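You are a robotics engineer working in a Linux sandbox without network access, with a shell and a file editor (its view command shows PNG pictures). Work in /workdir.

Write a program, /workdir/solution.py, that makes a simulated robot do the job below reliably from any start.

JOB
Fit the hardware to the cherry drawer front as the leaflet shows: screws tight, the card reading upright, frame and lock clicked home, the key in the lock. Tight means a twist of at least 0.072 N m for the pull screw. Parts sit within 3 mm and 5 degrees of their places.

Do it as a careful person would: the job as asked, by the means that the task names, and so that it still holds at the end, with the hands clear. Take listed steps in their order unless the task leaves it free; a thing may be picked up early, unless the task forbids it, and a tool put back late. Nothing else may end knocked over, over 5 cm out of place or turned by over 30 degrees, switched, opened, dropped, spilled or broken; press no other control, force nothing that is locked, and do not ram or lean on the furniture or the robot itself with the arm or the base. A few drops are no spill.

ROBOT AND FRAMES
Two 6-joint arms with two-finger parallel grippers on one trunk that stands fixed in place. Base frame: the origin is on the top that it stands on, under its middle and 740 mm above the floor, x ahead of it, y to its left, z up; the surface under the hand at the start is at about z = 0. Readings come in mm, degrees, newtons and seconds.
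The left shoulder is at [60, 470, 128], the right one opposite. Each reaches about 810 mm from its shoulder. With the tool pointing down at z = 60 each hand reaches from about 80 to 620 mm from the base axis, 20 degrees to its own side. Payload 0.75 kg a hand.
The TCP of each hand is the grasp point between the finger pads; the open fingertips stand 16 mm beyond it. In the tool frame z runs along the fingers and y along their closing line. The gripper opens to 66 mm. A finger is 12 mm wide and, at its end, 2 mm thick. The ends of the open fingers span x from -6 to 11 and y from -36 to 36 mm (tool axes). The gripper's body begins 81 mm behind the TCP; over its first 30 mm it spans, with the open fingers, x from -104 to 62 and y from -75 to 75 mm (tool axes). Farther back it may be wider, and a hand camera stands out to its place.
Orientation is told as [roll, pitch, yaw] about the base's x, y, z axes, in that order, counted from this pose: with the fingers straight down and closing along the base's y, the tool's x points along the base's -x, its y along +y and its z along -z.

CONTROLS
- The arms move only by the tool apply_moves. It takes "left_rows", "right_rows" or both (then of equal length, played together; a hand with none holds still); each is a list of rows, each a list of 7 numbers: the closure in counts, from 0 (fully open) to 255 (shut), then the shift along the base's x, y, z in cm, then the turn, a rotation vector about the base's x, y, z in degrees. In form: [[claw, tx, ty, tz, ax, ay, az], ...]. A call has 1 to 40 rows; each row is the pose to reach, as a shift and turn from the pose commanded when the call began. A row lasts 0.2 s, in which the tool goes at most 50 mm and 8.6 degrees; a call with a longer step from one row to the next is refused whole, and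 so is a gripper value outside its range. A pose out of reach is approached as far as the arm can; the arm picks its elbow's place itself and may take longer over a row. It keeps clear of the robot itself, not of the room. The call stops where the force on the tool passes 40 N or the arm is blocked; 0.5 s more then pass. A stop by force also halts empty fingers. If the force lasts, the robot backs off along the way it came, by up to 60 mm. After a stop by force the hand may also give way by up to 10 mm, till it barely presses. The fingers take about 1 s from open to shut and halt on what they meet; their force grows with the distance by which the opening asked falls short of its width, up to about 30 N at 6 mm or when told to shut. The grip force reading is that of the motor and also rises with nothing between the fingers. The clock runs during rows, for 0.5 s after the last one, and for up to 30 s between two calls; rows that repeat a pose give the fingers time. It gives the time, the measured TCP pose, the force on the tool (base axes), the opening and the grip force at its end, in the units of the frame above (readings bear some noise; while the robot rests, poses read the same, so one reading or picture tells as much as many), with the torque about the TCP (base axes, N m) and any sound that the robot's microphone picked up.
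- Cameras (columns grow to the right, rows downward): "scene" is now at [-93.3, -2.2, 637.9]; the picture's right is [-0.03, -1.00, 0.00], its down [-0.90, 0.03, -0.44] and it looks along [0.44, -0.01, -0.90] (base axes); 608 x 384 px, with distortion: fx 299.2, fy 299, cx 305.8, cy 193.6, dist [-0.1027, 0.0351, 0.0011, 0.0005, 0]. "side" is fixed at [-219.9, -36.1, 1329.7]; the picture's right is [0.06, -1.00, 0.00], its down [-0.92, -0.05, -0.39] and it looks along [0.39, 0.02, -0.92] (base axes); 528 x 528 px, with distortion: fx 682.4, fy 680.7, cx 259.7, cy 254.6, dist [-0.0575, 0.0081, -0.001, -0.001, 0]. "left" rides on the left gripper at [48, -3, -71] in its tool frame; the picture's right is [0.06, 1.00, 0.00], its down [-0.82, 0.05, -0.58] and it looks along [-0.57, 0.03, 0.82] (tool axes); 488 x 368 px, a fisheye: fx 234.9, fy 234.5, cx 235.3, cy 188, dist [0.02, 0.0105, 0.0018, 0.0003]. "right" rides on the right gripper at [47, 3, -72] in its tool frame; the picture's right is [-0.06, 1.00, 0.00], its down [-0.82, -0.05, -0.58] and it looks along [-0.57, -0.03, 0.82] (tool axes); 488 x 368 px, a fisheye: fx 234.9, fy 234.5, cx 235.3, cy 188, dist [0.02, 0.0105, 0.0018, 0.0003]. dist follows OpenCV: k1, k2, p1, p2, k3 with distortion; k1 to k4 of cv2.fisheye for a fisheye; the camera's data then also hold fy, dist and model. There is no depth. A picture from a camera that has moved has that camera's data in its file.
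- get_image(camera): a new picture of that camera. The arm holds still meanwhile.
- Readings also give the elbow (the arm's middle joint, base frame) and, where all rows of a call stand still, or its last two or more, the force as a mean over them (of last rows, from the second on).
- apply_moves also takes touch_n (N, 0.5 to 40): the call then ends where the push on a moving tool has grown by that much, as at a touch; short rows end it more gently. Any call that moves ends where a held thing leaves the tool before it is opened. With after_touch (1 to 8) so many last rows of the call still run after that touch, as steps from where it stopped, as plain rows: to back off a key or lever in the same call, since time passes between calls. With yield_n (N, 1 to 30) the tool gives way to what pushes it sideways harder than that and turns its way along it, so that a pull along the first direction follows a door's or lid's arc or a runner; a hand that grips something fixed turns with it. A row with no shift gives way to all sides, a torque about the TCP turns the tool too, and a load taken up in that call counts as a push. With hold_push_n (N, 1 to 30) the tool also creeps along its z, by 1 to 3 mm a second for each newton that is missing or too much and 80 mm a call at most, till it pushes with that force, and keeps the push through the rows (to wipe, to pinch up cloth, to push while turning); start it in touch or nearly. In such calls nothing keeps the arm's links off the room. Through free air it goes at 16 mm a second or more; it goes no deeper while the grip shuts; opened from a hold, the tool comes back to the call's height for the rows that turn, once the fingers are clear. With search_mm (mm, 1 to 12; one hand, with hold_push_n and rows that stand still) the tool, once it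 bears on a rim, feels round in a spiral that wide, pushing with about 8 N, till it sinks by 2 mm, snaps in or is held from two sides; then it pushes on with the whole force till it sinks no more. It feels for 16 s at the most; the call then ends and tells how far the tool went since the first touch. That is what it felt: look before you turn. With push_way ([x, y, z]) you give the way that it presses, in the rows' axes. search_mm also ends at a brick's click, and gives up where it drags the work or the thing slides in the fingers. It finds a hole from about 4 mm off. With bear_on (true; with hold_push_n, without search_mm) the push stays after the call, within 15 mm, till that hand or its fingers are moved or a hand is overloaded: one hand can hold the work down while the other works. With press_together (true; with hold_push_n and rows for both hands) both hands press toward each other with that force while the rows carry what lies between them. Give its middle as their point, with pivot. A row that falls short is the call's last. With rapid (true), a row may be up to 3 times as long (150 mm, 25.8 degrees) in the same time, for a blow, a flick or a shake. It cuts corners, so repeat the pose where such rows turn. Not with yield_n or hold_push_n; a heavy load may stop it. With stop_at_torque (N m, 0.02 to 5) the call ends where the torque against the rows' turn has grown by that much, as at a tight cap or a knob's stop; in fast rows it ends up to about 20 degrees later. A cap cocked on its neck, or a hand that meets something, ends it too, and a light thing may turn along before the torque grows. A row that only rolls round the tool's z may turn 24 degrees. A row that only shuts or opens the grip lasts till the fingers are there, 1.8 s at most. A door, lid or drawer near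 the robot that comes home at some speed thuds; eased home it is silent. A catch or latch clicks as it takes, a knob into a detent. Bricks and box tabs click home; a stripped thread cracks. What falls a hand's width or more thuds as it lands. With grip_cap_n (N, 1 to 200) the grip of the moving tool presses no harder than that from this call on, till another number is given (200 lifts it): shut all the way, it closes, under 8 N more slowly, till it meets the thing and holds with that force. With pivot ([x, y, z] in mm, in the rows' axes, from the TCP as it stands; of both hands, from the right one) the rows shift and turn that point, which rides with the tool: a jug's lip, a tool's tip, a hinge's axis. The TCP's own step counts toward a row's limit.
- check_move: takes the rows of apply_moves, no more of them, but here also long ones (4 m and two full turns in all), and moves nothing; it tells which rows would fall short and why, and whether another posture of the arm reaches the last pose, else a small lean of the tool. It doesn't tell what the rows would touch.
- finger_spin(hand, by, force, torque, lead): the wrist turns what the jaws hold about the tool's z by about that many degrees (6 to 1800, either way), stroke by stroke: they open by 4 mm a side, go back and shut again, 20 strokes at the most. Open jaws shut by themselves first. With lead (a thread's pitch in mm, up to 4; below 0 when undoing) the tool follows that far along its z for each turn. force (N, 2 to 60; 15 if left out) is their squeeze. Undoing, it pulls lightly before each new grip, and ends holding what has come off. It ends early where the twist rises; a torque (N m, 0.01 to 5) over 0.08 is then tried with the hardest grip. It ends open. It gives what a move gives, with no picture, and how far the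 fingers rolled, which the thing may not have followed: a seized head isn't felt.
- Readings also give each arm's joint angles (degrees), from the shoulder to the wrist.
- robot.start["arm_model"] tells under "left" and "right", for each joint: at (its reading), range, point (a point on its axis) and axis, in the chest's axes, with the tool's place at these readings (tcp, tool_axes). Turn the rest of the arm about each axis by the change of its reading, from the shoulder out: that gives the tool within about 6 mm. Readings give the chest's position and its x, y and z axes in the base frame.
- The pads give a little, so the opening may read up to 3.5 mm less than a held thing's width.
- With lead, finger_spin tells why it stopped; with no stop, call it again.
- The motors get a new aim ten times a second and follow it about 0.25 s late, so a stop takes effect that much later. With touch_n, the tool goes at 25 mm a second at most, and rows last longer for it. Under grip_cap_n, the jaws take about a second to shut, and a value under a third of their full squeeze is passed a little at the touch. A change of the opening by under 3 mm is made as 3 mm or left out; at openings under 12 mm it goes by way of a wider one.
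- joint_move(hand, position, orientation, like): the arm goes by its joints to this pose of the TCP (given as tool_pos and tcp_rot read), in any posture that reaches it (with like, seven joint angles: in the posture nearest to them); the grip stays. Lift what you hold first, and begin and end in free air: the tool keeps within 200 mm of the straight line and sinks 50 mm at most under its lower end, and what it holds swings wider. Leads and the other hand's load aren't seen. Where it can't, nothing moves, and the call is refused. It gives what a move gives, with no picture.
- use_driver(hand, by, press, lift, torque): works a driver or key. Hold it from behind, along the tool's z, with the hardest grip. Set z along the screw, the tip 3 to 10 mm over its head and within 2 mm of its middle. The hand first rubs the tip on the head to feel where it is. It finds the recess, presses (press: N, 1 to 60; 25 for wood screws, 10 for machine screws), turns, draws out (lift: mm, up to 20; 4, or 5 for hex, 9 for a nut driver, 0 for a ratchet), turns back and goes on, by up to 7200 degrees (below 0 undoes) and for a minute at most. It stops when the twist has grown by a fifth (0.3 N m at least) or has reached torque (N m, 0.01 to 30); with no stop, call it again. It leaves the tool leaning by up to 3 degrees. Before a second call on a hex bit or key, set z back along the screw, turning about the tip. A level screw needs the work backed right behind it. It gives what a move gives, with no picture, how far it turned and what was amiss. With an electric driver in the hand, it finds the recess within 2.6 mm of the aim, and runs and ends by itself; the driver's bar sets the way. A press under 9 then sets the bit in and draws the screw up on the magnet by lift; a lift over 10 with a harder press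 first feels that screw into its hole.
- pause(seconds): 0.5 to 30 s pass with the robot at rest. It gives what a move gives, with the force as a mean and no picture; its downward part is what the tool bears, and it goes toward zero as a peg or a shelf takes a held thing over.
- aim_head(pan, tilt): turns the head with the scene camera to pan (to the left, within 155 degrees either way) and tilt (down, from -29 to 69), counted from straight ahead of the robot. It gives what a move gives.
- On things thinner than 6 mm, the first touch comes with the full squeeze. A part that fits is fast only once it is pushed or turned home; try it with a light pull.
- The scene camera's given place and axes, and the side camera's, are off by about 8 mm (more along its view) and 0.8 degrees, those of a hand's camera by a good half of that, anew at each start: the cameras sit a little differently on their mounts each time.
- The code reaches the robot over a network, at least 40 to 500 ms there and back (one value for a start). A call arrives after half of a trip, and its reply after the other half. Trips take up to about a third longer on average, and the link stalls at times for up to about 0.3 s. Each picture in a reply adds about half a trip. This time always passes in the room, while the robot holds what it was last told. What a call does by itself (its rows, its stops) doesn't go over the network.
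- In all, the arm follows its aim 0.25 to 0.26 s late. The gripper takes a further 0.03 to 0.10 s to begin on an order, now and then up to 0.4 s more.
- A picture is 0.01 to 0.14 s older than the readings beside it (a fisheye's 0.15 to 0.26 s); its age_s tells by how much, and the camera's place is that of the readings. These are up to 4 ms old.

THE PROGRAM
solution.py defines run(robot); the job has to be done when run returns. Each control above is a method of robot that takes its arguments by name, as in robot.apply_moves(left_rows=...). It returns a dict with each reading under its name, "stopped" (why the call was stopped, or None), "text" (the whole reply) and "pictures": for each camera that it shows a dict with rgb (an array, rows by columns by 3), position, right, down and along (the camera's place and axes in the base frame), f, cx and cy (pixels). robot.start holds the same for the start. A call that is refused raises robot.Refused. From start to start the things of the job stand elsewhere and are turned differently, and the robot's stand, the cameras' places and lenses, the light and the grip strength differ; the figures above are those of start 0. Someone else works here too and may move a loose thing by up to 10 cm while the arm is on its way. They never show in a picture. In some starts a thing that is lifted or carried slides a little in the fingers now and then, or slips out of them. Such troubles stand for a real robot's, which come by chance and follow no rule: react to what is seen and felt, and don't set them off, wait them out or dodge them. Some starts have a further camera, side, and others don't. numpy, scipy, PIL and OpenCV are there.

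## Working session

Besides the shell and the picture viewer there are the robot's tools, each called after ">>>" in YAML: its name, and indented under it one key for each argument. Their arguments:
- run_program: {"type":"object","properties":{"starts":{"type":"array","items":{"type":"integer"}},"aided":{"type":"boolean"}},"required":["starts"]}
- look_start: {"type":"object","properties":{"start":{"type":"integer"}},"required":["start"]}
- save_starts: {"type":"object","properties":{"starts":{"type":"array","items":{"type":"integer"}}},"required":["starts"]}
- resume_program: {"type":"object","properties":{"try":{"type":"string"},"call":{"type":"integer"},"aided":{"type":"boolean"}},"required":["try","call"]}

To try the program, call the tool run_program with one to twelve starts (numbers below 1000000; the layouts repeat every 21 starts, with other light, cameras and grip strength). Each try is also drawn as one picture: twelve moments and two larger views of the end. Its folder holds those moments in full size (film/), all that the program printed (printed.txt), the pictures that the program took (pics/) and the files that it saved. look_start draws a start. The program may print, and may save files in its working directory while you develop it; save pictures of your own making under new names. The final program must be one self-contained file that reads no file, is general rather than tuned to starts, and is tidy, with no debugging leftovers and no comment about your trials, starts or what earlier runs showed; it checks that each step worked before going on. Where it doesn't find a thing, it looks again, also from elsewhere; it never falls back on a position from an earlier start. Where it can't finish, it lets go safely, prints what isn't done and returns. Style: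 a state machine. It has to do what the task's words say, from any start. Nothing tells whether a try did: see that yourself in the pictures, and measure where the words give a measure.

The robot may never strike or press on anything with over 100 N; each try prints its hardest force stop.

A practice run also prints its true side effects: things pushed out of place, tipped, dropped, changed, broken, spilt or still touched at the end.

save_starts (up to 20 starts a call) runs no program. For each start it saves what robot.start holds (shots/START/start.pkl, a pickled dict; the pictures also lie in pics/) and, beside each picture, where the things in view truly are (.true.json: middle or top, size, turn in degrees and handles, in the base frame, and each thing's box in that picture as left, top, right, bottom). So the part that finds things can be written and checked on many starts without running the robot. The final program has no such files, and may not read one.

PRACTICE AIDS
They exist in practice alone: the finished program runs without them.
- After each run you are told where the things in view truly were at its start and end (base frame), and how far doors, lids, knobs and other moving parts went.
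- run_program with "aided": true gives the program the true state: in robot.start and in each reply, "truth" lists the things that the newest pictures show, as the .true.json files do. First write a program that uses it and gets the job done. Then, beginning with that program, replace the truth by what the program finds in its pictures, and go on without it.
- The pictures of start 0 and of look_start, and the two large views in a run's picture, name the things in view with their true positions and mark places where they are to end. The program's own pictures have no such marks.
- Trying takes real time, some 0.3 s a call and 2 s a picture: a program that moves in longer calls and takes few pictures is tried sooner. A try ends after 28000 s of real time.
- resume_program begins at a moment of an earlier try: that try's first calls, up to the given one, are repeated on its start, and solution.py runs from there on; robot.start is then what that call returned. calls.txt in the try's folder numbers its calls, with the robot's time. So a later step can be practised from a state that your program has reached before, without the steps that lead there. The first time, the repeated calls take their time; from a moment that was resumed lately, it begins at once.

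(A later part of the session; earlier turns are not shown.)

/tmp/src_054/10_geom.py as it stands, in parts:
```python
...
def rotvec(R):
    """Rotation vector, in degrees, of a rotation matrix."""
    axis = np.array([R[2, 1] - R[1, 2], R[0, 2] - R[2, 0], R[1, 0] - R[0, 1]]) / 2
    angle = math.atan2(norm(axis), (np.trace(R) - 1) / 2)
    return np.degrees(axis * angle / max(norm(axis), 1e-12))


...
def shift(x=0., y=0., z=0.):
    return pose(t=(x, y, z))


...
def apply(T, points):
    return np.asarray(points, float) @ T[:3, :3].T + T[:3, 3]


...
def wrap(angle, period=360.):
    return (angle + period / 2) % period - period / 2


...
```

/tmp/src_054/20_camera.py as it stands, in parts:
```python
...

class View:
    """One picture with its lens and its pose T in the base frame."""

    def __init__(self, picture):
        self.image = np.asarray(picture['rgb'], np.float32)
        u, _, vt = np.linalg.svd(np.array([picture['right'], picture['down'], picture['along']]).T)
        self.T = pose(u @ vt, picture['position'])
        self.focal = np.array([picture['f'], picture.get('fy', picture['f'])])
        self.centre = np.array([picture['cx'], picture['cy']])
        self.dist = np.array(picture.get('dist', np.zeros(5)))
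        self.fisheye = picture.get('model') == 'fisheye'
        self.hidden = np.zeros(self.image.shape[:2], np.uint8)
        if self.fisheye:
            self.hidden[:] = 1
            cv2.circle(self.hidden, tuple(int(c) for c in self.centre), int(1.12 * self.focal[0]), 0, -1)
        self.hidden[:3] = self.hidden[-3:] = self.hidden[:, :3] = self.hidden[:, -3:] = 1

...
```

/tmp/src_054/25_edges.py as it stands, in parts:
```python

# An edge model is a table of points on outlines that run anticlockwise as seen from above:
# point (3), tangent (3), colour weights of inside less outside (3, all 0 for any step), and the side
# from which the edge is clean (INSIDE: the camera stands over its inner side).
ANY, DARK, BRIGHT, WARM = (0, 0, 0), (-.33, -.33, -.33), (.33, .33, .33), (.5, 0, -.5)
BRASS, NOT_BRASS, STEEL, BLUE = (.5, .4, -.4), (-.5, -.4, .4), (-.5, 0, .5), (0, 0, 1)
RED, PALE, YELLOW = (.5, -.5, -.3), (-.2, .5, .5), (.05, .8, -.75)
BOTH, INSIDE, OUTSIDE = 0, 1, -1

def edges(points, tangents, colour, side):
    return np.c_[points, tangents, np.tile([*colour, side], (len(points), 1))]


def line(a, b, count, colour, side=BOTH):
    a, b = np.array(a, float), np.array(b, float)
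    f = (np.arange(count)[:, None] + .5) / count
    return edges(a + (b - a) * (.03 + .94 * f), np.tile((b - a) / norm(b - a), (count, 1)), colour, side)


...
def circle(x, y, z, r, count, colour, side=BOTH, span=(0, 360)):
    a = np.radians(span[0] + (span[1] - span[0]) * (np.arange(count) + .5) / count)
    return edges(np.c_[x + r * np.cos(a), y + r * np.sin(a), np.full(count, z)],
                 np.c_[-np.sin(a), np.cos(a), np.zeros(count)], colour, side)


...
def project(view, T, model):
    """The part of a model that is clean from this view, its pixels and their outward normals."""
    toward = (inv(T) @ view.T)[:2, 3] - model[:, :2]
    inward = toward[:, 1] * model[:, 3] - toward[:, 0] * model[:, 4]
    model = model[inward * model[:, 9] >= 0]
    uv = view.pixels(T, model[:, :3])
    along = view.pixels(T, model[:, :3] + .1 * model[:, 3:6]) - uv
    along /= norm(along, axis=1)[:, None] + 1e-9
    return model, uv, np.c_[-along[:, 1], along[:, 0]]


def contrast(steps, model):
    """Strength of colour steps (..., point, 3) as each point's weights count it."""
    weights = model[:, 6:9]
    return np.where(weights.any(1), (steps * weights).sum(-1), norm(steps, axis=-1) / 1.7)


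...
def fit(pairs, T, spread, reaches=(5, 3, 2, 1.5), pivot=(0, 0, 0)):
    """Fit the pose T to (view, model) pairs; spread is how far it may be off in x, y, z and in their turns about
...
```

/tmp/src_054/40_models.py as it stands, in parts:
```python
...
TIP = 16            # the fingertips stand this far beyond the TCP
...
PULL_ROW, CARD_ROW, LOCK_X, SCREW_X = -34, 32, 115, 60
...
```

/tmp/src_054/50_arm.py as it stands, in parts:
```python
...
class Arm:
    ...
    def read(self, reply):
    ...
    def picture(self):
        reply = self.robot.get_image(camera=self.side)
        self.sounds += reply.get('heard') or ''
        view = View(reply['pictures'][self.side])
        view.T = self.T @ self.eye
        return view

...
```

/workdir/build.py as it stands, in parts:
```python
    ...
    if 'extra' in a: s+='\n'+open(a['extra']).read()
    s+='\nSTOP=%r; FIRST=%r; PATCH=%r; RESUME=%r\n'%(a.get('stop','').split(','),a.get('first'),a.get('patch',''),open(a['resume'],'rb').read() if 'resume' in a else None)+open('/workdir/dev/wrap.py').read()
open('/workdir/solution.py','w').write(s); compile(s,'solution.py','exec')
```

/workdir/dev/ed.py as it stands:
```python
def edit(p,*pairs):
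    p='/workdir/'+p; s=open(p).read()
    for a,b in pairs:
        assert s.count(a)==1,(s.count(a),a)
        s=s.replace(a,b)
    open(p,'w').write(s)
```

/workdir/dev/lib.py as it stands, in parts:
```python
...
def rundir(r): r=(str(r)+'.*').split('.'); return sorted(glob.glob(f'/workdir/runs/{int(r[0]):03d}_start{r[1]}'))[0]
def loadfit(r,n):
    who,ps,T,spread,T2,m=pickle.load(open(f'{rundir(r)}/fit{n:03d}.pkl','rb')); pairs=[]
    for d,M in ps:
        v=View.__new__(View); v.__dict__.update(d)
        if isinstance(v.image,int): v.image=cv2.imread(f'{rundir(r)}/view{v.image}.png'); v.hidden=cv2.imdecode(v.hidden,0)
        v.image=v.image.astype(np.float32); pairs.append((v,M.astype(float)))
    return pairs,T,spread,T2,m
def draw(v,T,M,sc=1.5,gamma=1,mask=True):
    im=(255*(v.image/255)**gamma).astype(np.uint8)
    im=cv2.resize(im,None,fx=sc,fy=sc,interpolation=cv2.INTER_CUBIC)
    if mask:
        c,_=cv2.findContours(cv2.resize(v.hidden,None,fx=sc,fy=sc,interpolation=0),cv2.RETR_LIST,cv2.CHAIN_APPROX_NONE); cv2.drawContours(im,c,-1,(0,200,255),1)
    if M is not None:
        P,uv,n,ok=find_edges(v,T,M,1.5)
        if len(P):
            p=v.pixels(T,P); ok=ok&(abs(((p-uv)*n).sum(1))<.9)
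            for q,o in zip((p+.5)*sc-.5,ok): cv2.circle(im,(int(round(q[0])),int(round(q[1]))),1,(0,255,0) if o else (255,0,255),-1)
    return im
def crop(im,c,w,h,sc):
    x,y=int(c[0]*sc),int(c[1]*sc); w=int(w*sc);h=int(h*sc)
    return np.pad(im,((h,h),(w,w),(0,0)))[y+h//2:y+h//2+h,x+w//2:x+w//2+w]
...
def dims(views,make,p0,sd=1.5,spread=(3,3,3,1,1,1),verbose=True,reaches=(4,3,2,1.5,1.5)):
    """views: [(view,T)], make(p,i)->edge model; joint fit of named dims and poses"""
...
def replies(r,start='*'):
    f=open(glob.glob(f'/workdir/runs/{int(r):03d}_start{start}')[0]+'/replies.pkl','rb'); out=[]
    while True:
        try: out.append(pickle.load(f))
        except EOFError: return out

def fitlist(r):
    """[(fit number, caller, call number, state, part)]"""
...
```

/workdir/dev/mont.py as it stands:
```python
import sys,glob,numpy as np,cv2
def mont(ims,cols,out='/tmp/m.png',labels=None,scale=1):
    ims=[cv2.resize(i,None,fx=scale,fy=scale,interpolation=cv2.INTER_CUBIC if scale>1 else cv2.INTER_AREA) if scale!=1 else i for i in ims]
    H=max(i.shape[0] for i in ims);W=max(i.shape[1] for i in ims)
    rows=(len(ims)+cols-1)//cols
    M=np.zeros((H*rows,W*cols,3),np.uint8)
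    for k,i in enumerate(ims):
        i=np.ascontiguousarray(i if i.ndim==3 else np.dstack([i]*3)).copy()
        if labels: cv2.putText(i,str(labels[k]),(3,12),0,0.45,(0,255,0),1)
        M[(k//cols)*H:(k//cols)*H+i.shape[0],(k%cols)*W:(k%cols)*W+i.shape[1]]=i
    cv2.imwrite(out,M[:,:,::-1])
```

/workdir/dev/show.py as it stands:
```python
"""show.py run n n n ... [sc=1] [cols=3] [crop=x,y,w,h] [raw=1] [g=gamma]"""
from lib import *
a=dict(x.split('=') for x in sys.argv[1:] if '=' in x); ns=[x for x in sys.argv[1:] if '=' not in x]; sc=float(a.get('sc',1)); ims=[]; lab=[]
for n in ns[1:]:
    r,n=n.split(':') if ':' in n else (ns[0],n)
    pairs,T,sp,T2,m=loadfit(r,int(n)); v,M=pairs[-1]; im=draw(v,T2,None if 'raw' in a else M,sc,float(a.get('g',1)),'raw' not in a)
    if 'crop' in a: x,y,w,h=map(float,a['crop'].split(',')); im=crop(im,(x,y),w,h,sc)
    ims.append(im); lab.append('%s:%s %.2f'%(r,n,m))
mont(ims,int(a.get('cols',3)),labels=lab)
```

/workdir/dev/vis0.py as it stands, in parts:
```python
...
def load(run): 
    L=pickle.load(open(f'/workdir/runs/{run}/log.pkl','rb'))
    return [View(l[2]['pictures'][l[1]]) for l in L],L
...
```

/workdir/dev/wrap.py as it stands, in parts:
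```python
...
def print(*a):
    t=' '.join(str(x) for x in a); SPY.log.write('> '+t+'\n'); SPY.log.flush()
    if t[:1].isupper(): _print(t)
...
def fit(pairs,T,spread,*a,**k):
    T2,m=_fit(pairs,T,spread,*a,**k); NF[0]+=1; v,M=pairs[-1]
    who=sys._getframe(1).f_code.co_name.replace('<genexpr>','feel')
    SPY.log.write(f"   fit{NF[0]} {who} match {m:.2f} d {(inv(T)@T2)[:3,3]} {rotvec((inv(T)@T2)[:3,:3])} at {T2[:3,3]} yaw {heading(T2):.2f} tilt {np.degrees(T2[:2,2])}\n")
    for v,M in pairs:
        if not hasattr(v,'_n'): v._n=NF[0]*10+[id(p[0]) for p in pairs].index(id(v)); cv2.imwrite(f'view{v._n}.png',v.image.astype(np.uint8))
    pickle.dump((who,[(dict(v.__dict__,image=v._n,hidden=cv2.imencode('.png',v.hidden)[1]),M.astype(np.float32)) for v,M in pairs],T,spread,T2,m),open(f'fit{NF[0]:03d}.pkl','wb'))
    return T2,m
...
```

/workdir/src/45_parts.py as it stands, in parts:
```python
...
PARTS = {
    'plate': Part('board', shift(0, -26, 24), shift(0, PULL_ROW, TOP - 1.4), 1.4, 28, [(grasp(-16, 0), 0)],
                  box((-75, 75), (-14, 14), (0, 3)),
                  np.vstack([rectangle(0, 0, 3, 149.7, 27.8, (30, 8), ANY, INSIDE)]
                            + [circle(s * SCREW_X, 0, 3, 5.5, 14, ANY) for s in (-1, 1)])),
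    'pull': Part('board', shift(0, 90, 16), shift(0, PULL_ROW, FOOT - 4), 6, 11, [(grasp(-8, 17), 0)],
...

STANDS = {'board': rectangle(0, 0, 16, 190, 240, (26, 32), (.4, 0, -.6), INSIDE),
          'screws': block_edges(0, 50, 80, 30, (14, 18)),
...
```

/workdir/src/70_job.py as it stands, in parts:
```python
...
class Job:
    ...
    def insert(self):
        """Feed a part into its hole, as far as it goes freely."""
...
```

```bash
cd /workdir && for s in 7 12; do python3 dev/lg.py 55 start=$s part='aim_bit|drive' w=120 | tr '\n' ' ' | sed 's/===/\n===/g; s/> bit//g' | cut -c1-1100; done
```

```text
##### s/055_start7 
=== fetch_driver tightening @261 t=422.0  296:.69 297:.68 298:.68 299:.69 300:.70 301:.68 302:.68 303:.71 304:.70 305:.69 306:.67 307:.69 308:.71 309:.69 310:.69 311:.67 312:.68 313:.69 314:.69 315:.71 316:.71 317:.69 318:.68 319:.71 320:.70 321:.77 322:.77 323:1.00 324:.75 325:1.00 326:.74> driver [ 1.9 -0.0 165.3]  327:.85> docked [-0.3 1.2 3.9] [ 0.1 -0.1] 
=== aim_bit tightening @275 t=456.1  328:.73> driver [ 1.9 -0.2 165.3 ]  329:.97 330:.73> driver [ 1.9 -0.0 165.3]  331:.81 332:.81 333:.84 [-57.4 -36.7 52.5] [-0.1 -0.9]  334:.83 335:.92 [-59.4 -34.2 38.2] [ 0.0 -0.1]  336:.83 337:.88 [-60.0 -34.2 38.5] [ 0.0 -0.1] 
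=== drive tightening @292 t=488.5  338:.81 339:.80 [-60.0 -33.8 31.3] [ 0.2 -0.3]  340:.83 341:.88 [-59.9 -33.7 29.7] [ 0.2 -0.2]  342:.82 343:.93 [-59.5 -32.5 27.7] [ 0.4 -0.7]  344:.82 345:.91 [-59.7 -32.7 26.1] [ 0.4 -0.6] 303 505.0 mv [] r [217.5 -63.4 190.7] [-0.1 0.7 110.0] F[3.2 10.9 19.5] w41.7 g28.9 ['heard: click']  346:.81 347:.89 [-58.7 -30.6 26.1] [ 0.1 -1.1] 
=== aim_bit tightening @307 t=512.1  348:.74> driver [ 5.3 0.4 165.2]  349:.99 350:.73> driver [ 5.4 0.4 165.2]  351:.46 352:.87 353:.83 354:.82 [ 59.9 -38.4 46.2] [ 0.5 -0.2]  355:.85 356:.68 [ 59.0 -33.7 36.7] [-0.1 0.0]  357:.83 358:.72 [ 59.5 -33.8 35.4] [ 0.0 -0.0] 
=== drive tightening @326 t=543.6  359:.84 360:.74 [ 60.3 -33.3 31.5] [-0.2 -0.3]  361:.84 362:.85 [ 60.1 -33.2 28.5] [ 0.0 -0.4]  363:.85 364:.83 [ 60.5 -32.4 26.3] [ 0.1 -0.8]  365:.85 366:.85 [ 60.5 -32.5 26.3] [ 0.0 -1.0]  367:.86 368:.81 [ 60.5 -32.2 26.3] [-0.0 -1.4]  369:.85 370:.83 [ 60.5 -32.5 26.3] [-0.1 -1.7]  371:.85 372:.84 [ 60.4 -32.6 26.3] [-0.0 -1.8]  373:.86 374:.83 [ 60.4 -32.4 26.3] [-0.3 -2.3]  375:.85 376:.80 [ 60.4 -32.4 26.3] [-0.4 -2.4]  377:.85 378:.82 [ 60.5 -32.4 26.3] [-0.6 -2.8] > TROUBLE drive tightening the screw did not run in  379:.68> Truth [330. -29. 235.] [('cross screwdriver' [410.0 -418.0 101.0] -84.0 1) ('electric cross screwdriver' [329.0 -30.0  real 798 s 
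##### /055_start12 
=== fetch_driver tightening @307 t=475.8  371:.73 372:.73 373:.73 374:.73 375:.71 376:.73 377:.71 378:.71 379:.73 380:.73 381:.71 382:.73 383:.71 384:.74 385:.73 386:.73 387:.71 388:.73 389:.73 390:.71 391:.71 392:.74 393:.58 394:.70 395:.71 396:.85 397:.78 398:1.00 399:.74 400:.74 401:.74 402:.74 403:.74 404:.74 405:.74 406:.74 407:.74 408:.74 409:.74 410:.74 411:.74 412:.74 413:.74 414:.74 415:.74 416:.74 417:.74 418:.74 419:.74 420:.74 421:.74 422:.74 423:.74 424:.74 425:1.00 426:.80> driver [ -3.2 -0.7 164.2]  427:.87> docked [-0.3 2.6 3.7] [ 0.0 -0.4] 
=== aim_bit tightening @323 t=516.6  428:.83> driver [ -2.7 -0.8 164.1]  429:.93 430:.80> driver [ -2.7 -0.8 164.1]  431:.85 432:.87 433:.83 [-59.1 -38.1 51. ] [ 0.2 -0.1]  434:.90 435:.93 [-59.2 -35.0 36.2] [-0.0 0.0]  436:.90 437:.85 [-59.9 -33.8 38.8] [-0.1 -0.1] 
=== drive tightening @342 t=551.8  438:.89 439:.84 [-60.0 -33.5 30.4] [-0.1 -0.3 ]  440:.90 441:.90 [-60.0 -33.3 28.5] [ 0.0 -0.3 ]  442:.87 443:.91 [-60.1 -33.6 27.6] [ 0.0 -0.1] 351 565.8 mv [] r [205.5 -40.5 189.0] [-1.3 1.2 97.5] F[4.5 14.0 20.5] w41.6 g33.1 ['heard: click']  444:.92 445:.89 [-60.0 -32.9 26.1] [ 0.2 -0.4] 
=== aim_bit tightening @355 t=572.7  446:.83> driver [ -1.9 -0.5 164.1]  447:.98 448:.80> driver [ -1.9 -0.4 164.1]  449:.86 450:.89 451:.88 [ 57.9 -36.1 47.3] [0.1 0.7]  452:.88 453:.95 [ 59.9 -34.0 38.4] [0.3 0.0] 
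=== drive tightening @369 t=595.7  454:.88 455:.86 [ 59.9 -33.9 30.9] [0.3 0.0]  456:.88 457:.80 [ 59.4 -33.9 28.9] [0.7 0.0]  458:.85 459:.86 [ 59.9 -33.3 27.1] [ 0.8 -0.1]  460:.87 461:.89 [ 59.8 -33.4 26.3] [ 0.9 -0.2]  462:.87 463:.84 [ 60.2 -32.7 26.2] [ 0.8 -0.5]  464:.87 465:.91 [ 60.4 -32.4 26.3] [ 1.0 -0.6]  466:.86 467:.89 [ 60.4 -32.6 26.3] [ 0.8 -0.7]  468:.88 469:.91 [ 60.4 -32.8 26.3 ] [ 0.6 -0.9]  470:.88 471:.89 [ 60.6 -32.6 26.3 ] [ 0.6 -1.2]  472:.88 473:.84 [ 60.5 -32.6 26.3] [ 0.6 -1.2] > TROUBLE drive tightening the screw did not run in  474:.57> Truth [324. -42. 240.] [('cross screwdriver' [461.0 -293.0 101.0] -60.0 1) ('electric cross screwdriver' [324.0 -48.0  real 793 s 
```

```bash
cd /workdir && grep -h "get_image.*heard" runs/055_start*/log.txt | cut -c1-150; python3 dev/lg.py 55 start=13 part='(carry|insert) pull' all=1 w=150 | sed -E 's/ w[0-9.]+ g[0-9.]+//' | tail -32; python3 - <<'E'
import sys; sys.path.insert(0,'dev')
from lib import *
for n,k,kw,o in replies(55,13):
    if n in (91,92): print(n,k,np.array(kw.get('left_rows',[0]))[:,1:4] if 'left_rows' in kw else '',o.get('stopped'))
E
```

```text
##### /055_start13
=== carry pull @81 t=151.8
82 157.5 mv [] l [282.0 -52.3 119.3] [0.0 1.3 8.3] F[8.4 -21.2 5.0]
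 56:.55 57:.55 58:.55> held [-0.2 0.5 -1.8] [ 0.2 0.1 -0.0] 0.5
 59:1.00> off [-1.5 2.1 58.6 -0.2 0.6 0.5]
84 159.9 mv [] l [282.4 -54.2 73.3] [1.1 0.8 7.7] F[6.4 -14.7 0.6]
 60:.69 61:.59 62:.56> held [-0.1 -0.9 -0.1] [ 0.4 -0.3 -1.4] 0.6
 63:1.00> off [-0.6 -0.1 14.5 1.1 -0.4 -1.5]
=== insert pull @85 t=159.9
86 162.6 mv [] l [281.9 -52.8 65.0] [1.5 0.9 7.7] F[-4.5 9.6 -5.7]
87 164.1 mv [] l [282.2 -53.3 64.5] [0.2 1.3 8.9] F[-5.1 13.2 -1.7]
88 165.9 mv [] l [285.7 -53.2 68.3] [0.0 1.2 9.2] F[-4.6 8.7 -1.4]
 64:.67 65:.58 66:.59> held [ 0.0 -1.1 0.1] [-0.4 -0.6 -1.9 ] 0.6
 67:1.00> off [ 2.9 -0.5 9.6 -0.8 -0.1 -0.4]
90 167.8 mv [] l [285.2 -53.9 79.8] [0.4 1.2 9.7] F[-11.1 23.6 -4.1]
 68:.67 69:.61 70:.60> held [ 0.1 -0.8 0.0] [ 0.4 -0.7 -1.6] 0.6
 71:1.00> off [ 2.0 -0.7 21.0 0.3 -0.3 0.2]
92 169.4 mv [] l [283.2 -52.9 68.3] [0.3 1.3 9.7] F[-13.9 30.5 -6.5] stopped in row 4 (left hand): the force on the tool passed its limit 
> TROUBLE insert pull the left arm was stopped: stopped in row 4 (left hand): the force on the tool passed its limit at 40 N (the re
 72:1.00> Truth [283. -53. 68.] [('drawer pull' [287.0 -53.0 48.0] 10.0 1)]
real 251 s
91 get_image  None
92 apply_moves [[-0.19 -0.08  1.2 ]
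 [-0.22 -0.05  0.56]
 [-0.23 -0.03  0.22]
 [-0.23 -0.03  0.22]
 [-0.31 -0.05 -0.62]] stopped in row 4 (left hand): the force on the tool passed its limit at 40 N (the readings are from after the stop); the commanded pose is now the measured one
```

```bash
cd /workdir && python3 dev/lg.py 55 start=8 part=' key' held=1 w=120 | tr '\n' ' ' | sed 's/===/\n===/g; s/> off/\n   off/g' | cut -c1-230; python3 - <<'E'
import sys; sys.path.insert(0,'dev')
from lib import *
for n,k,kw,o in replies(55,8):
    for t in o.get('truth') or []:
        if t['name']=='drawer key' and n>530: print(n,t['centre'],t['yaw'],t['tilt'],end='; ')
E
```

```text
##### s/055_start8 
=== take key @520 t=798.5 > grasp gap 420.1 spin -2.1 [-5.4 0. 40.0] [ 0. -20. 0.]  508:1.00> grasp gap 420.6 spin -1.9 [-5.4 0. 40.0] [ 0. -20. 0.]  509:1.00 510:.97 511:.94> grasp [ 0.0 -0.0 0.5] > width 5.0  512:.30 513:.00 514
=== carry key @536 t=820.4  518:.35 519:.00 520:.00> held [-0.0 1.6 0.0] [ 0.0 0.0 -0.1 ] 0.3  521:1.00 522:1.00
   off [ 0.0 4.6 72.4 0.8 -0.0 0.5]  523:.50 524:.00 525:.00> held [-0.1 1.6 -1.7 ] [ 0.1 0.0 -0.0] 0.5  526:.81 527:.92
   off [-0.1 -1.2 29.0 0.3 -0.0 -0.4] 
=== insert key @540 t=826.7  528:.30 529:.35 530:.00> held [-0.0 0.4 -1.6] [ 0.1 0.0 -0.0] 0.3  531:.83 532:1.00
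   off [-0.4 -2.2 20.4 -0.6 0.0 0.1]  533:.00 534:.25 535:.00> held [ 0.0 -0.7 -5.6] [-0.1 -0.0 0.0] 0.2  536:.82 537:.00
   off [ 0.2 -2.4 16.9 -0.4 0.0 0.2 ]  538:.30 539:.35 540:.00> held [-0. 0.2 -5.6] [ 0.0 0. -0.0] 0.3  541:.84 542:1.00
   off [-0.4 1.5 20.1 0.5 0.4 0.1]  543:.40 544:.00 545:.30> held [-0.0 1.8 -5.6] [ 0.3 0.0 -0.1 ] 0.4  546:.83 547:1.00
   off [ 0.0 1.3 20.9 0.4 0.3 -0.0]  548:.30 549:.40 550:.00> held [ 0. -0.8 -9.6] [0.0 0. 0.0] 0.4  551:.83 552:.00
   off [ 0.5 -2.6 15.9 -0.2 0.1 0.2 ]  553:.30 554:.40 555:.00> held [ -0.0 1.0 -13.6] [ 0.2 0.0 -0.0] 0.4  556:.85 557:.86
   off [ 0.1 1.6 16.3 0.4 0.3 0.1]  558:.35 559:.40 560:.00> held [ 0.0 -1.4 -17.6] [-0.0 -0. 0.0] 0.4  561:.89 562:.00
   off [ 0.0 -2.5 16.2 0.0 0.2 0.1]  563:.40 564:.00 565:.00> held [ 0. -1.2 -17.6] [0.0 0. 0.0] 0.4  566:.89 567:.00
   off [-0.6 1.6 16.6 0.6 0.6 0.0]  568:.35 569:.00 570:.00> held [ -0. -0.0 -17.6] [0.1 0.0 0.0] 0.3  571:.89 572:.00
   off [ 0.2 1.5 15.6 0.4 0.4 -0.0]  573:.00 574:.00 575:.00> held [ -0. 0. -17.6] [ 0. -0. -0.] 0.0  576:.85 577:.00
   off [ 0.1 1.0 10.7 -0.2 0.1 0.2]  578:.00 579:.00 580:.00> held [ -0. -0. -17.6] [ 0. 0. -0.] 0.0  581:.86 582:.00
   off [ 0.7 1.1 6.0 -0.5 -0. 0.0]  583:.00 584:.00 585:.00> held [ 0. -0. -17.6] [-0. 0. -0.] 0.0  586:.82 587:.00
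   off [ 0.6 -1.3 2.5 -0.8 -0.2 0.2]  588:.00 589:.00 590:.00> held [ 0. -0. -17.6] [-0. -0. 0.] 0.0  591:.82 592:.00
   off [ 0.3 -0.7 1.3 -0.7 -0.4 0.1 ]  593:.00 594:.00 595:.00> held [ -0. 0. -17.6] [-0. 0. -0.] 0.0  596:.82 597:.00
   off [ 0.6 -0.9 1.3 -0.8 -0.5 -0.0] 
=== let_go key @582 t=881.3 
=== check key @585 t=886.7  598:.92 599:.20 600:.20> lies [ 1.8 1.3 0.9 -0.0 0.0 -0.0] 0.2 
=== choose key @587 t=888.4 real 1017 s 
531 [225.0, 204.0, 25.0] -62.0 1; 532 [225.0, 204.0, 29.0] -62.0 1; 533 [225.0, 204.0, 38.0] -62.0 1; 534 [225.0, 204.0, 38.0] -62.0 1; 535 [223.0, 205.0, 91.0] -62.0 2; 536 [223.0, 205.0, 92.0] -62.0 2; 537 [376.0, 30.0, 103.0] 1.0 0; 538 [376.0, 30.0, 103.0] 1.0 0; 539 [376.0, 24.0, 61.0] 0.0 0; 540 [376.0, 24.0, 61.0] 0.0 0; 541 [375.0, 25.0, 53.0] 1.0 1; 542 [376.0, 25.0, 53.0] 1.0 1; 543 [376.0, 24.0, 53.0] 1.0 1; 544 [375.0, 24.0, 53.0] 1.0 1; 545 [376.0, 26.0, 53.0] 1.0 1; 546 [376.0, 26.0, 53.0] 1.0 1; 547 [376.0, 26.0, 53.0] 1.0 1; 548 [376.0, 26.0, 53.0] 1.0 1; 549 [376.0, 27.0, 57.0] 1.0 1; 550 [376.0, 27.0, 58.0] 1.0 1; 551 [376.0, 28.0, 56.0] 1.0 1; 552 [376.0, 28.0, 57.0] 1.0 1; 553 [376.0, 27.0, 57.0] 1.0 1; 554 [377.0, 27.0, 57.0] 1.0 1; 555 [376.0, 27.0, 57.0] 1.0 1; 556 [376.0, 27.0, 57.0] 1.0 1; 557 [377.0, 26.0, 56.0] 1.0 1; 558 [376.0, 26.0, 56.0] 1.0 1; 559 [376.0, 26.0, 56.0] 1.0 1; 560 [375.0, 27.0, 61.0] 1.0 1; 561 [376.0, 27.0, 61.0] 1.0 1; 562 [376.0, 28.0, 61.0] 1.0 1; 563 [376.0, 28.0, 61.0] 1.0 1; 564 [375.0, 27.0, 62.0] 1.0 1; 565 [376.0, 26.0, 65.0] 1.0 1; 566 [376.0, 26.0, 65.0] 1.0 1; 567 [376.0, 28.0, 69.0] 1.0 1; 568 [376.0, 27.0, 70.0] 1.0 1; 569 [376.0, 30.0, 65.0] 1.0 1; 570 [376.0, 30.0, 65.0] 1.0 1; 571 [376.0, 29.0, 64.0] 1.0 1; 572 [376.0, 29.0, 64.0] 1.0 1; 573 [376.0, 28.0, 59.0] 1.0 1; 574 [376.0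, 28.0, 59.0] 1.0 1; 575 [376.0, 29.0, 54.0] 1.0 1; 576 [376.0, 29.0, 54.0] 1.0 1; 577 [376.0, 27.0, 51.0] 1.0 1; 578 [376.0, 27.0, 51.0] 1.0 1; 579 [376.0, 27.0, 50.0] 1.0 1; 580 [376.0, 27.0, 50.0] 1.0 1; 581 [376.0, 27.0, 50.0] 1.0 1; 582 [376.0, 27.0, 50.0] 1.0 1; 583 [351.0, 21.0, 26.0] -94.0 101; 584 [351.0, 21.0, 26.0] -94.0 101; 585 [351.0, 21.0, 26.0] -94.0 101; 586 [351.0, 21.0, 26.0] -94.0 101; 587 [351.0, 21.0, 26.0] -94.0 101; 588 [351.0, 21.0, 26.0] -94.0 101; 
```

```bash
cd /workdir && python3 - <<'E'
import sys; sys.path.insert(0,'dev')
from lib import *
for s,a,b in((7,326,340),(12,369,384),(10,236,256)):
  for n,k,kw,o in replies(55,s):
    if a<=n<=b:
        sh=[t for t in o.get('truth') or [] if 'shaft' in t['name']]
        print(n,k[:3],[x for x in o if x not in('truth',)] if k=='get_image' and n<a+2 else '',o.get('heard') or '',o.get('time_s',''),[ (t.get('state') or t.get('turned') or {q:t[q] for q in t if q not in('name','centre','size','box','handles')}) for t in sh] if n==a else [list(t.values())[-1] for t in sh][:0], end=' | ')
  print()
E
python3 dev/show.py 55.8 512 518 523 543 55.13:56 55.13:60 cols=3 sc=2.2 crop=240,150,200,200
```

```text
326 get ['stopped', 'taken']   [{'moves': 'turns', 'axis': [0.01, 0.01, 1.0], 'pivot': [327.0, -33.0, 34.0], 'now': -2458.1, 'shut_open': [0.0, 360.0]}] | 327 app   545.9 [] | 328 app   548.1 [] | 329 app   550.2 [] | 330 get    [] | 331 app   552.7 [] | 332 get    [] | 333 app   555.2 [] | 334 get    [] | 335 app   557.6 [] | 336 get    [] | 337 app   560.1 [] | 338 get    [] | 339 app   562.6 [] | 340 get    [] | 
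369 get ['stopped', 'taken']   [{'moves': 'turns', 'axis': [0.01, 0.0, 1.0], 'pivot': [324.0, -46.0, 38.0], 'now': -2420.3, 'shut_open': [0.0, 360.0]}] | 370 app   598.1 [] | 371 app   600.3 [] | 372 app   602.4 [] | 373 get    [] | 374 app   604.9 [] | 375 get    [] | 376 app   607.3 [] | 377 get    [] | 378 app   609.7 [] | 379 get    [] | 380 app   612.2 [] | 381 get    [] | 382 app   614.6 [] | 383 get    [] | 384 app   617.1 [] | 
236 get ['stopped', 'taken']   [{'moves': 'turns', 'axis': [0.0, 0.0, 1.0], 'pivot': [306.0, -46.0, 46.0], 'now': -2421.5, 'shut_open': [0.0, 360.0]}] | 237 app   412.7 [] | 238 get    [] | 239 app   414.8 [] | 240 app   416.7 [] | 241 app   418.5 [] | 242 app   420.2 [] | 243 get    [] | 244 app   422.7 [] | 245 app   424.8 [] | 246 app   426.9 [] | 247 get    [] | 248 app   429.4 [] | 249 get    [] | 250 app   431.9 [] | 251 get    [] | 252 app   434.4 [] | 253 get    [] | 254 app  click 436.8 [] | 255 get    [] | 256 app   439.3 [] | 
```

View /tmp/m.png

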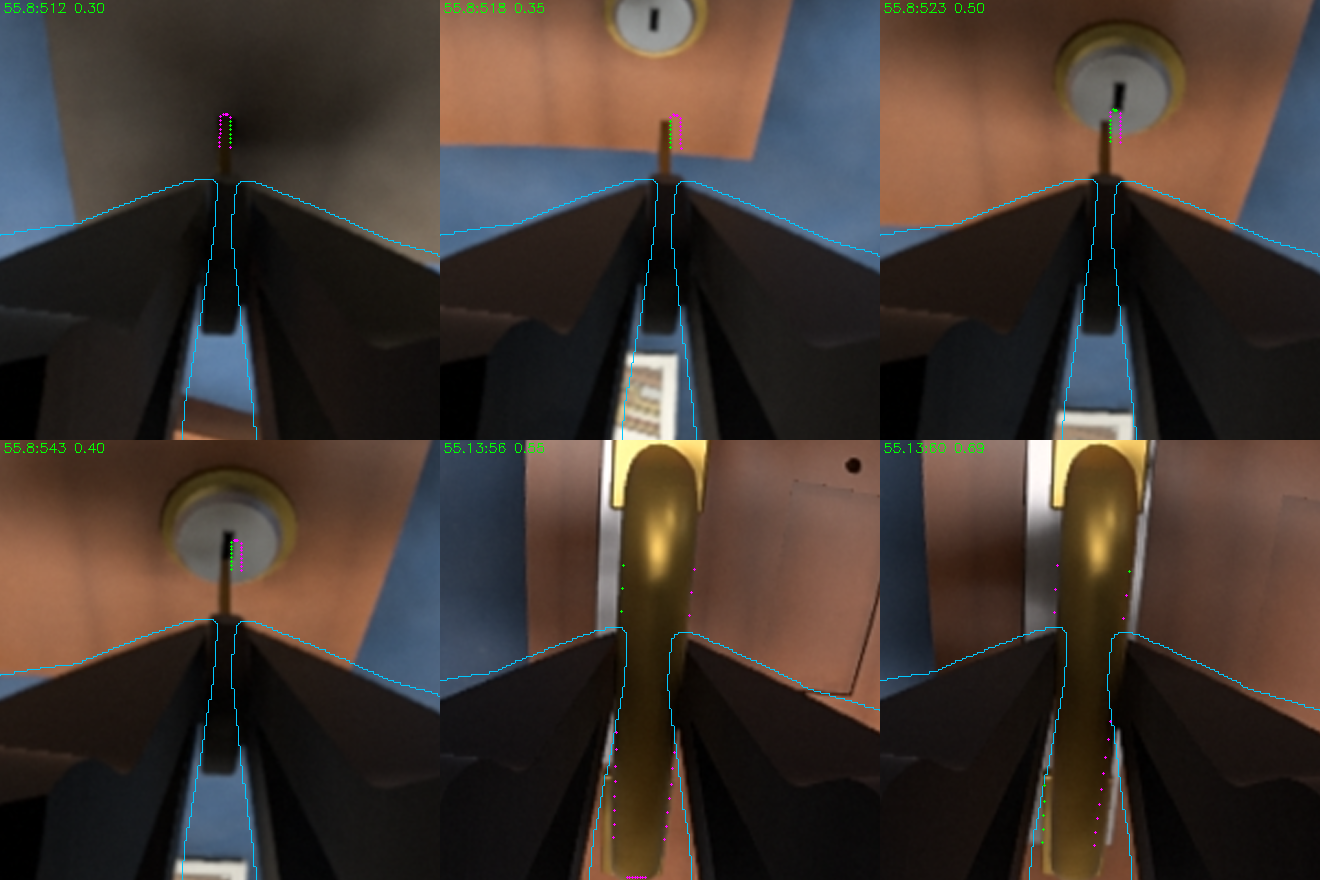

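```bash
cd /workdir && python3 - <<'E'
import sys; sys.path.insert(0,'dev')
from ed import edit
edit('src/20_camera.py',("""        self.image = np.asarray(picture['rgb'], np.float32)
""","""        self.image = with_yellowness(np.asarray(picture['rgb'], np.float32))
"""),("""class View:
""","""def with_yellowness(rgb):
    \"\"\"The picture with a fourth channel that tells brass from wood and steel, in light and shade alike.\"\"\"
    return np.dstack([rgb, 70 * np.log((rgb[..., 1] + 12) / (rgb[..., 2] + 12))])


class View:
"""))
s=open('src/25_edges.py').read()
a=s.index('# An edge model'); b=s.index('BOTH, INSIDE')
s=s[:a]+'''# An edge model is a table of points on outlines that run anticlockwise as seen from above:
# point (3), tangent (3), the side from which the edge is clean (INSIDE: the camera stands over its
# inner side), and the channels' weights for inside less outside (4, all 0 for any step).
ANY, DARK, BRIGHT = (0, 0, 0, 0), (-.33, -.33, -.33, 0), (.33, .33, .33, 0)
BRASS, NOT_BRASS, STEEL, BLUE = (0, 0, 0, 1), (0, 0, 0, -1), (-.5, 0, .5, 0), (0, 0, 1, 0)
WARM, RED, PALE = (.5, 0, -.5, 0), (.5, -.5, -.3, 0), (-.2, .5, .5, 0)
'''+s[b:]
open('src/25_edges.py','w').write(s)
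edit('src/25_edges.py',("[*colour, side]","[side, *colour]"),("inward * model[:, 9] >= 0","inward * model[:, 6] >= 0"),
("(..., point, 3)","(..., point, 4)"),("weights = model[:, 6:9]","weights = model[:, 7:]"),("norm(steps, axis=-1) / 1.7","norm(steps[..., :3], axis=-1) / 1.7"))
s=open('src/45_parts.py').read().replace('YELLOW','BRASS').replace('(.4, 0, -.6)','(.4, 0, -.6, 0)'); open('src/45_parts.py','w').write(s)
edit('dev/wrap.py',("v.image.astype(np.uint8))","v.image[...,:3].astype(np.uint8))"))
edit('dev/lib.py',("v.image=v.image.astype(np.float32); pairs.append((v,M.astype(float)))","v.image=with_yellowness(v.image.astype(np.float32))\n        if M.shape[1]==10: M=np.c_[M[:,:6],M[:,9],M[:,6:9],0*M[:,0]]\n        pairs.append((v,M.astype(float)))"),("(v.image/255)**gamma","(v.image[...,:3]/255)**gamma"))
E
cat > dev/t3.py <<'E'
"""in-hand estimates of a part over a carry, recomputed offline"""
from lib import *
part=sys.argv[1]; P=PARTS[part]
for r in sys.argv[2:] or [f'{a}.{d.split("start")[1]}' for a in(54,55) for d in sorted(glob.glob(f'/workdir/runs/0{a}_start*'))]:
    L=[n for n,w,c,st,pt in fitlist(r) if w=='feel' and pt==part][::3][:9]
    if not L: continue
    sts=[pickle.load(open(f,'rb')) for f in sorted(glob.glob(rundir(r)+'/state_*.pkl'))]
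    d=[s[3] for s in sts if s[0]=='carry' and s[3]['name']==part]
    if not d: continue
    d=d[0]; G=d['grasped']; eye=d['left' if P.stand=='board' else 'right']['eye']; out=[]; old=[]
    for n in L:
        pairs,T,sp,T2,m=loadfit(r,n); v=pairs[0][0]; T=v.T@inv(eye)@G; pads=apply(inv(G),(0,0,TIP-5))
        T3,m3=max((fit([(v,P.shank)],T@shift(z=z),(.4,1.5,3,*P.loose),pivot=pads) for z in(0,-4,-8)),key=lambda f:f[1]-.015*norm(f[0][:3,3]-T[:3,3]))
        D=inv(T)@T3; out.append([m3,*D[:3,3],*rotvec(D[:3,:3])]); old.append(m)
    o=np.array(out); print(r,'old %.2f'%np.mean(old),'m',o[:,0].min().round(2),o[:,0].mean().round(2),'y %.1f±%.1f'%(o[:,2].mean(),o[:,2].std()),'yaw %.1f±%.1f'%(o[:,6].mean(),o[:,6].std()),'pitch %.1f'%o[:,5].mean(),'z',o[:,3].round(1))
E
cd dev; python3 t3.py key; python3 t3.py pull
```

```text
54.0 old 0.40 m 0.0 0.69 y 0.1±0.1 yaw -0.0±0.0 pitch -0.1 z [ 1.6  1.7  1.6 -0.7 -0.   0.1  0.   0.   0. ]
54.2 old 0.52 m 0.6 0.79 y -0.0±0.2 yaw -0.0±0.0 pitch -0.1 z [ 2.3  2.   1.7  2.   1.4 -0.   0.1  0.1  0.4]
54.4 old 0.38 m 0.6 0.68 y -0.0±0.2 yaw -0.0±0.0 pitch -0.1 z [0.7 2.2 1.8 2.1 1.7 1.2 1.8 0.9 0.6]
54.9 old 0.47 m 0.65 0.86 y 0.3±0.1 yaw -0.0±0.1 pitch -0.1 z [-0.1 -0.2  0.1  0.2  0.2 -1.2 -0.8  0.2 -0.4]
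55.10 old 0.43 m 0.0 0.6 y 0.1±0.2 yaw -0.0±0.1 pitch -0.1 z [1.2 1.8 2.  1.8 0.2 0.9 0.  0.  0. ]
55.11 old 0.29 m 0.55 0.79 y -0.3±0.2 yaw 0.0±0.0 pitch -0.1 z [-0.7  1.5  0.9  0.7  0.1 -1.3 -1.5  1.1  4.4]
55.14 old 0.43 m 0.65 0.79 y -0.2±0.1 yaw -0.0±0.0 pitch -0.1 z [ 0.7  1.7  1.9  1.9  1.2  2.7 -0.   1.   2.1]
55.17 old 0.51 m 0.4 0.83 y -0.0±0.2 yaw 0.0±0.0 pitch 0.0 z [-0.7 -0.  -0.2 -0.  -1.5 -1.6 -1.6  1.5 -0. ]
55.8 old 0.27 m 0.5 0.61 y -0.0±0.2 yaw -0.0±0.0 pitch -0.1 z [1.2 2.4 2.5 3.  2.9 2.4 2.6 0.3 2.4]
54.0 old 0.79 m 0.59 0.79 y -0.2±0.3 yaw -0.5±0.3 pitch 1.9 z [ 1.4  0.3  3.   1.9 -2.8 -2.9 -2.9 -3.  -2.8]
54.1 old 0.75 m 0.57 0.77 y -0.1±0.6 yaw -0.1±0.6 pitch 1.0 z [ 0.7  0.5  0.2  0.  -0.2 -0.5 -0.2 -0.4 -0.5]
54.15 old 0.73 m 0.48 0.75 y -0.1±0.1 yaw 0.2±0.1 pitch -0.0 z [ 0.3 -0.4 -0.6 -0.6 -0.5 -0.3 -0.6 -0.7 -0.5]
54.2 old 0.76 m 0.69 0.83 y -0.2±0.2 yaw -0.1±0.1 pitch 1.5 z [ 1.1  0.9  0.6 -0.1 -0.2 -0.2 -0.1 -0.3 -0.2]
54.4 old 0.71 m 0.55 0.81 y -0.7±0.1 yaw -1.0±0.1 pitch -0.5 z [ 0.3  0.5  0.9 -0.1 -0.2 -0.3  0.3 -0.2  0.6]
54.9 old 0.67 m 0.5 0.7 y -0.3±0.2 yaw -0.5±0.2 pitch 1.5 z [ 0.2  0.1  1.9  0.  -0.4 -0.6 -0.5 -5.4]
55.10 old 0.71 m 0.61 0.82 y 0.0±0.2 yaw -0.2±0.1 pitch 1.0 z [ 0.4  0.4  1.8 -0.2 -0.  -0.1 -0.   0.3  0.3]
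55.11 old 0.68 m 0.53 0.79 y -0.2±0.2 yaw -0.3±0.3 pitch 1.1 z [ 0.3  0.3 -0.6 -0.5 -0.8 -0.8 -0.9 -1.2 -1. ]
55.12 old 0.74 m 0.5 0.75 y -0.1±0.4 yaw 0.0±0.4 pitch -0.0 z [ 1.2 -0.3 -0.4 -0.3 -0.3 -0.3 -0.3 -0.4 -0.3]
55.13 old 0.69 m 0.61 0.75 y -0.1±0.3 yaw -0.5±0.4 pitch 1.5 z [ 1.8  0.1  0.  -0.1 -0.1 -0. ]
55.14 old 0.80 m 0.3 0.73 y -0.4±0.2 yaw -0.1±0.2 pitch 1.0 z [ 0.9  0.8  0.7 -0.  -0.  -0.1 -0.  -0.1 -2.5]
55.16 old 0.80 m 0.72 0.85 y -0.0±0.2 yaw -0.1±0.1 pitch 1.9 z [ 0.8  1.   0.7  0.3 -0.1 -0.2 -0.6 -0.9 -0.4]
55.17 old 0.76 m 0.63 0.75 y -0.2±0.6 yaw -0.4±0.6 pitch 1.7 z [ 0.1  0.2 -1.  -1.  -0.7 -5.2 -5.3 -0.2 -5.3]
55.3 old 0.73 m 0.29 0.74 y 0.3±0.2 yaw 0.3±0.3 pitch 1.7 z [ 0.6  0.7  0.5  0.   0.1 -0.1  0.   3.2]
55.5 old 0.78 m 0.2 0.73 y -0.3±0.1 yaw 0.1±0.4 pitch 1.5 z [ 0.8  0.6  1.3 -0.3 -0.4 -0.1 -0.3 -0.2 -0.7]
55.6 old 0.79 m 0.57 0.78 y -0.1±0.5 yaw -0.1±0.5 pitch 1.1 z [ 0.4  0.2  1.6 -0.3 -0.1 -0.2 -0.2 -0.2 -0.1]
55.7 old 0.69 m 0.53 0.76 y -0.2±0.1 yaw -0.2±0.1 pitch 0.9 z [-0.  -0.2  1.5  0.   0.   0.  -0.   0.   0.1]
55.8 old 0.71 m 0.25 0.67 y -0.0±0.4 yaw -0.1±0.3 pitch 0.1 z [-0.1 -0.4  1.8 -0.7 -0.8 -0.6 -0.3  0.  -0.3]
```

```bash
cd /workdir && cat > dev/t4.py <<'E'
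from lib import *
def held_views(part,runs,idx):
    P=PARTS[part]; out=[]
    for r in runs:
        L=[n for n,w,c,st,pt in fitlist(r) if w=='feel' and pt==part][::3]
        sts=[pickle.load(open(f,'rb')) for f in sorted(glob.glob(rundir(r)+'/state_*.pkl'))]
        d=[s[3] for s in sts if s[0]=='carry' and s[3]['name']==part][0]; eye=d['left' if P.stand=='board' else 'right']['eye']
        for i in idx:
            v=loadfit(r,L[i])[0][0][0]; out.append((v,v.T@inv(eye)@d['grasped']))
    return out
if __name__=='__main__':
    P=PARTS['pull']; V=held_views('pull',['55.13','55.16','55.10'],(1,4)); ims=[]
    for v,T in V:
        T,m=fit([(v,P.shank)],T,(.4,1.5,3,*P.loose),pivot=(-8,0,22))
        ims.append(crop(draw(v,T,P.shank,2.6,.7,True),(240,150),100,270,2.6))
    mont(ims,6)
E
cd dev; python3 t4.py
```

```text
(no output)
```

View /tmp/m.png

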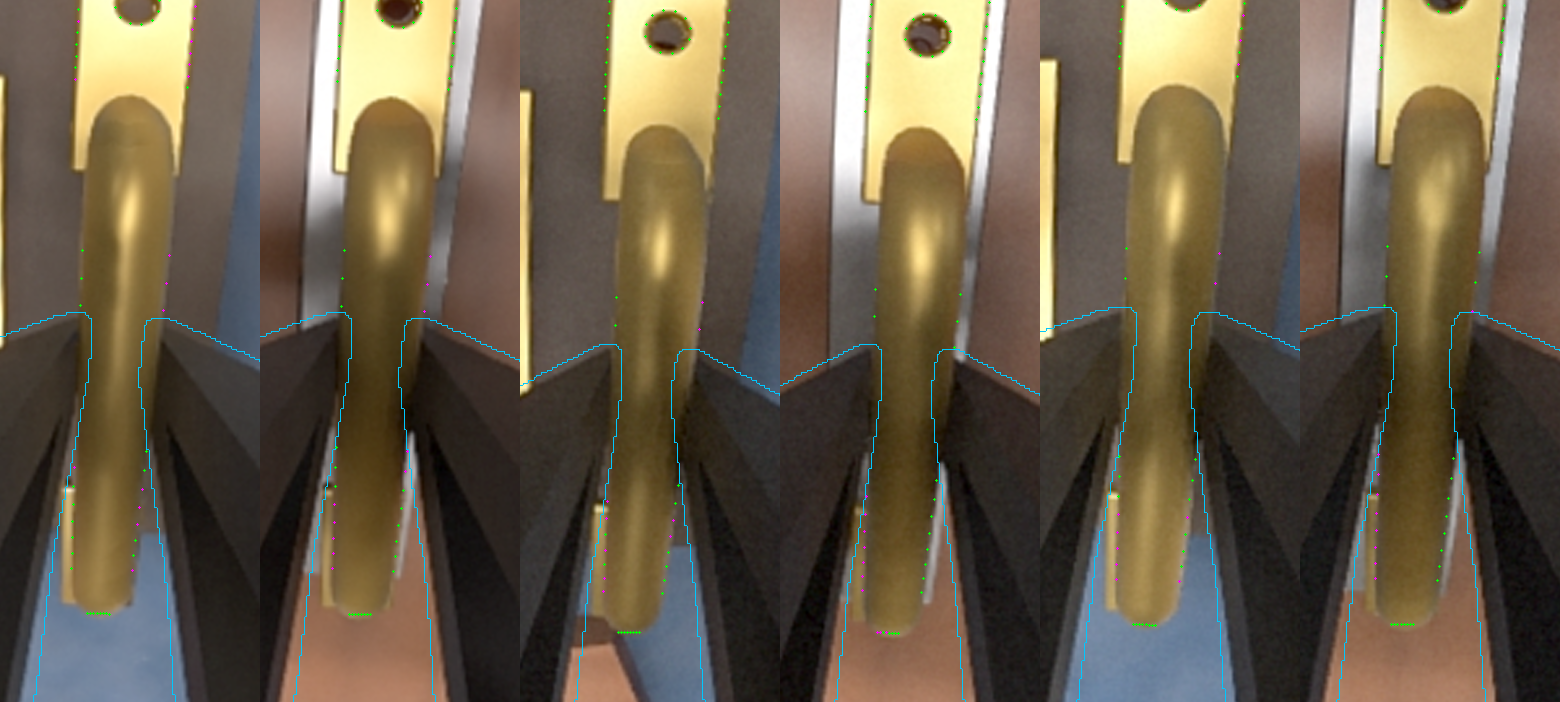

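```bash
cd /workdir && cat > dev/t5.py <<'E'
from t4 import *
runs=['55.13','55.16','55.10','55.11','55.12','55.14','55.5','55.6','55.7','55.8','54.1','54.15']
V=held_views('pull',runs,(1,4))
def make(p,i): return np.vstack([circle(-SCREW_X, 0, 4, p['r'], 14, DARK), line((p['e'], 8.5, 4), (p['e'], -8.5, 4), 8, BRASS),
   line((p['far'], -2.5, 30), (p['far'], 2.5, 30), 8, BRASS)]
   + [line(*((-69.4, s * p['w'], 4), (-46, s * p['w'], 4))[::-s], 12, BRASS, INSIDE) for s in (-1, 1)]
   + [line(*((a, s * p[k], 30.5), (b, s * p[k], 30.5))[::-s], 9, BRASS) for s in (-1, 1) for a,b,k in((-32,-18,'b1'),(12,34,'b2'))])
P,Ts=dims(V,make,dict(r=3.3,e=-69.4,far=41.6,w=8.5,b1=5.1,b2=5.1),spread=(.15,.5,.3,.3,.3,.7),reaches=(3,2,1.5))
print(np.array([[*(inv(T)@U)[:3,3],*rotvec((inv(T)@U)[:3,:3])] for (v,T),U in zip(V,Ts)]).std(0))
V=held_views('key',['54.0','54.2','54.4','54.9','55.10','55.11','55.14','55.17','55.8'],(2,3))
def make(p,i): return np.vstack([line((-3.5, -p['t'], 3), (-3.5, -p['t'], 14), 8, BRASS), line((-3.5, p['t'], 14), (-3.5, p['t'], 3), 8, BRASS),line((-3.5, .5, p['z']), (-3.5, -.5, p['z']), 6, BRASS)])
P,Ts=dims(V,make,dict(t=1,z=1),spread=(.1,.5,.1,.1,.1,.1),reaches=(3,2,1.5))
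E
cd dev; python3 t5.py
```

```text
{'r': '3.37±0.01', 'e': '-69.70±0.04', 'far': '41.32±0.25', 'w': '8.77±0.02', 'b1': '5.04±0.02', 'b2': '4.73±0.02'} med 0.19
[0.38 0.43 0.63 0.64 1.55 0.35]
{'t': '0.70±0.01', 'z': '2.02±0.08'} med 0.07
```

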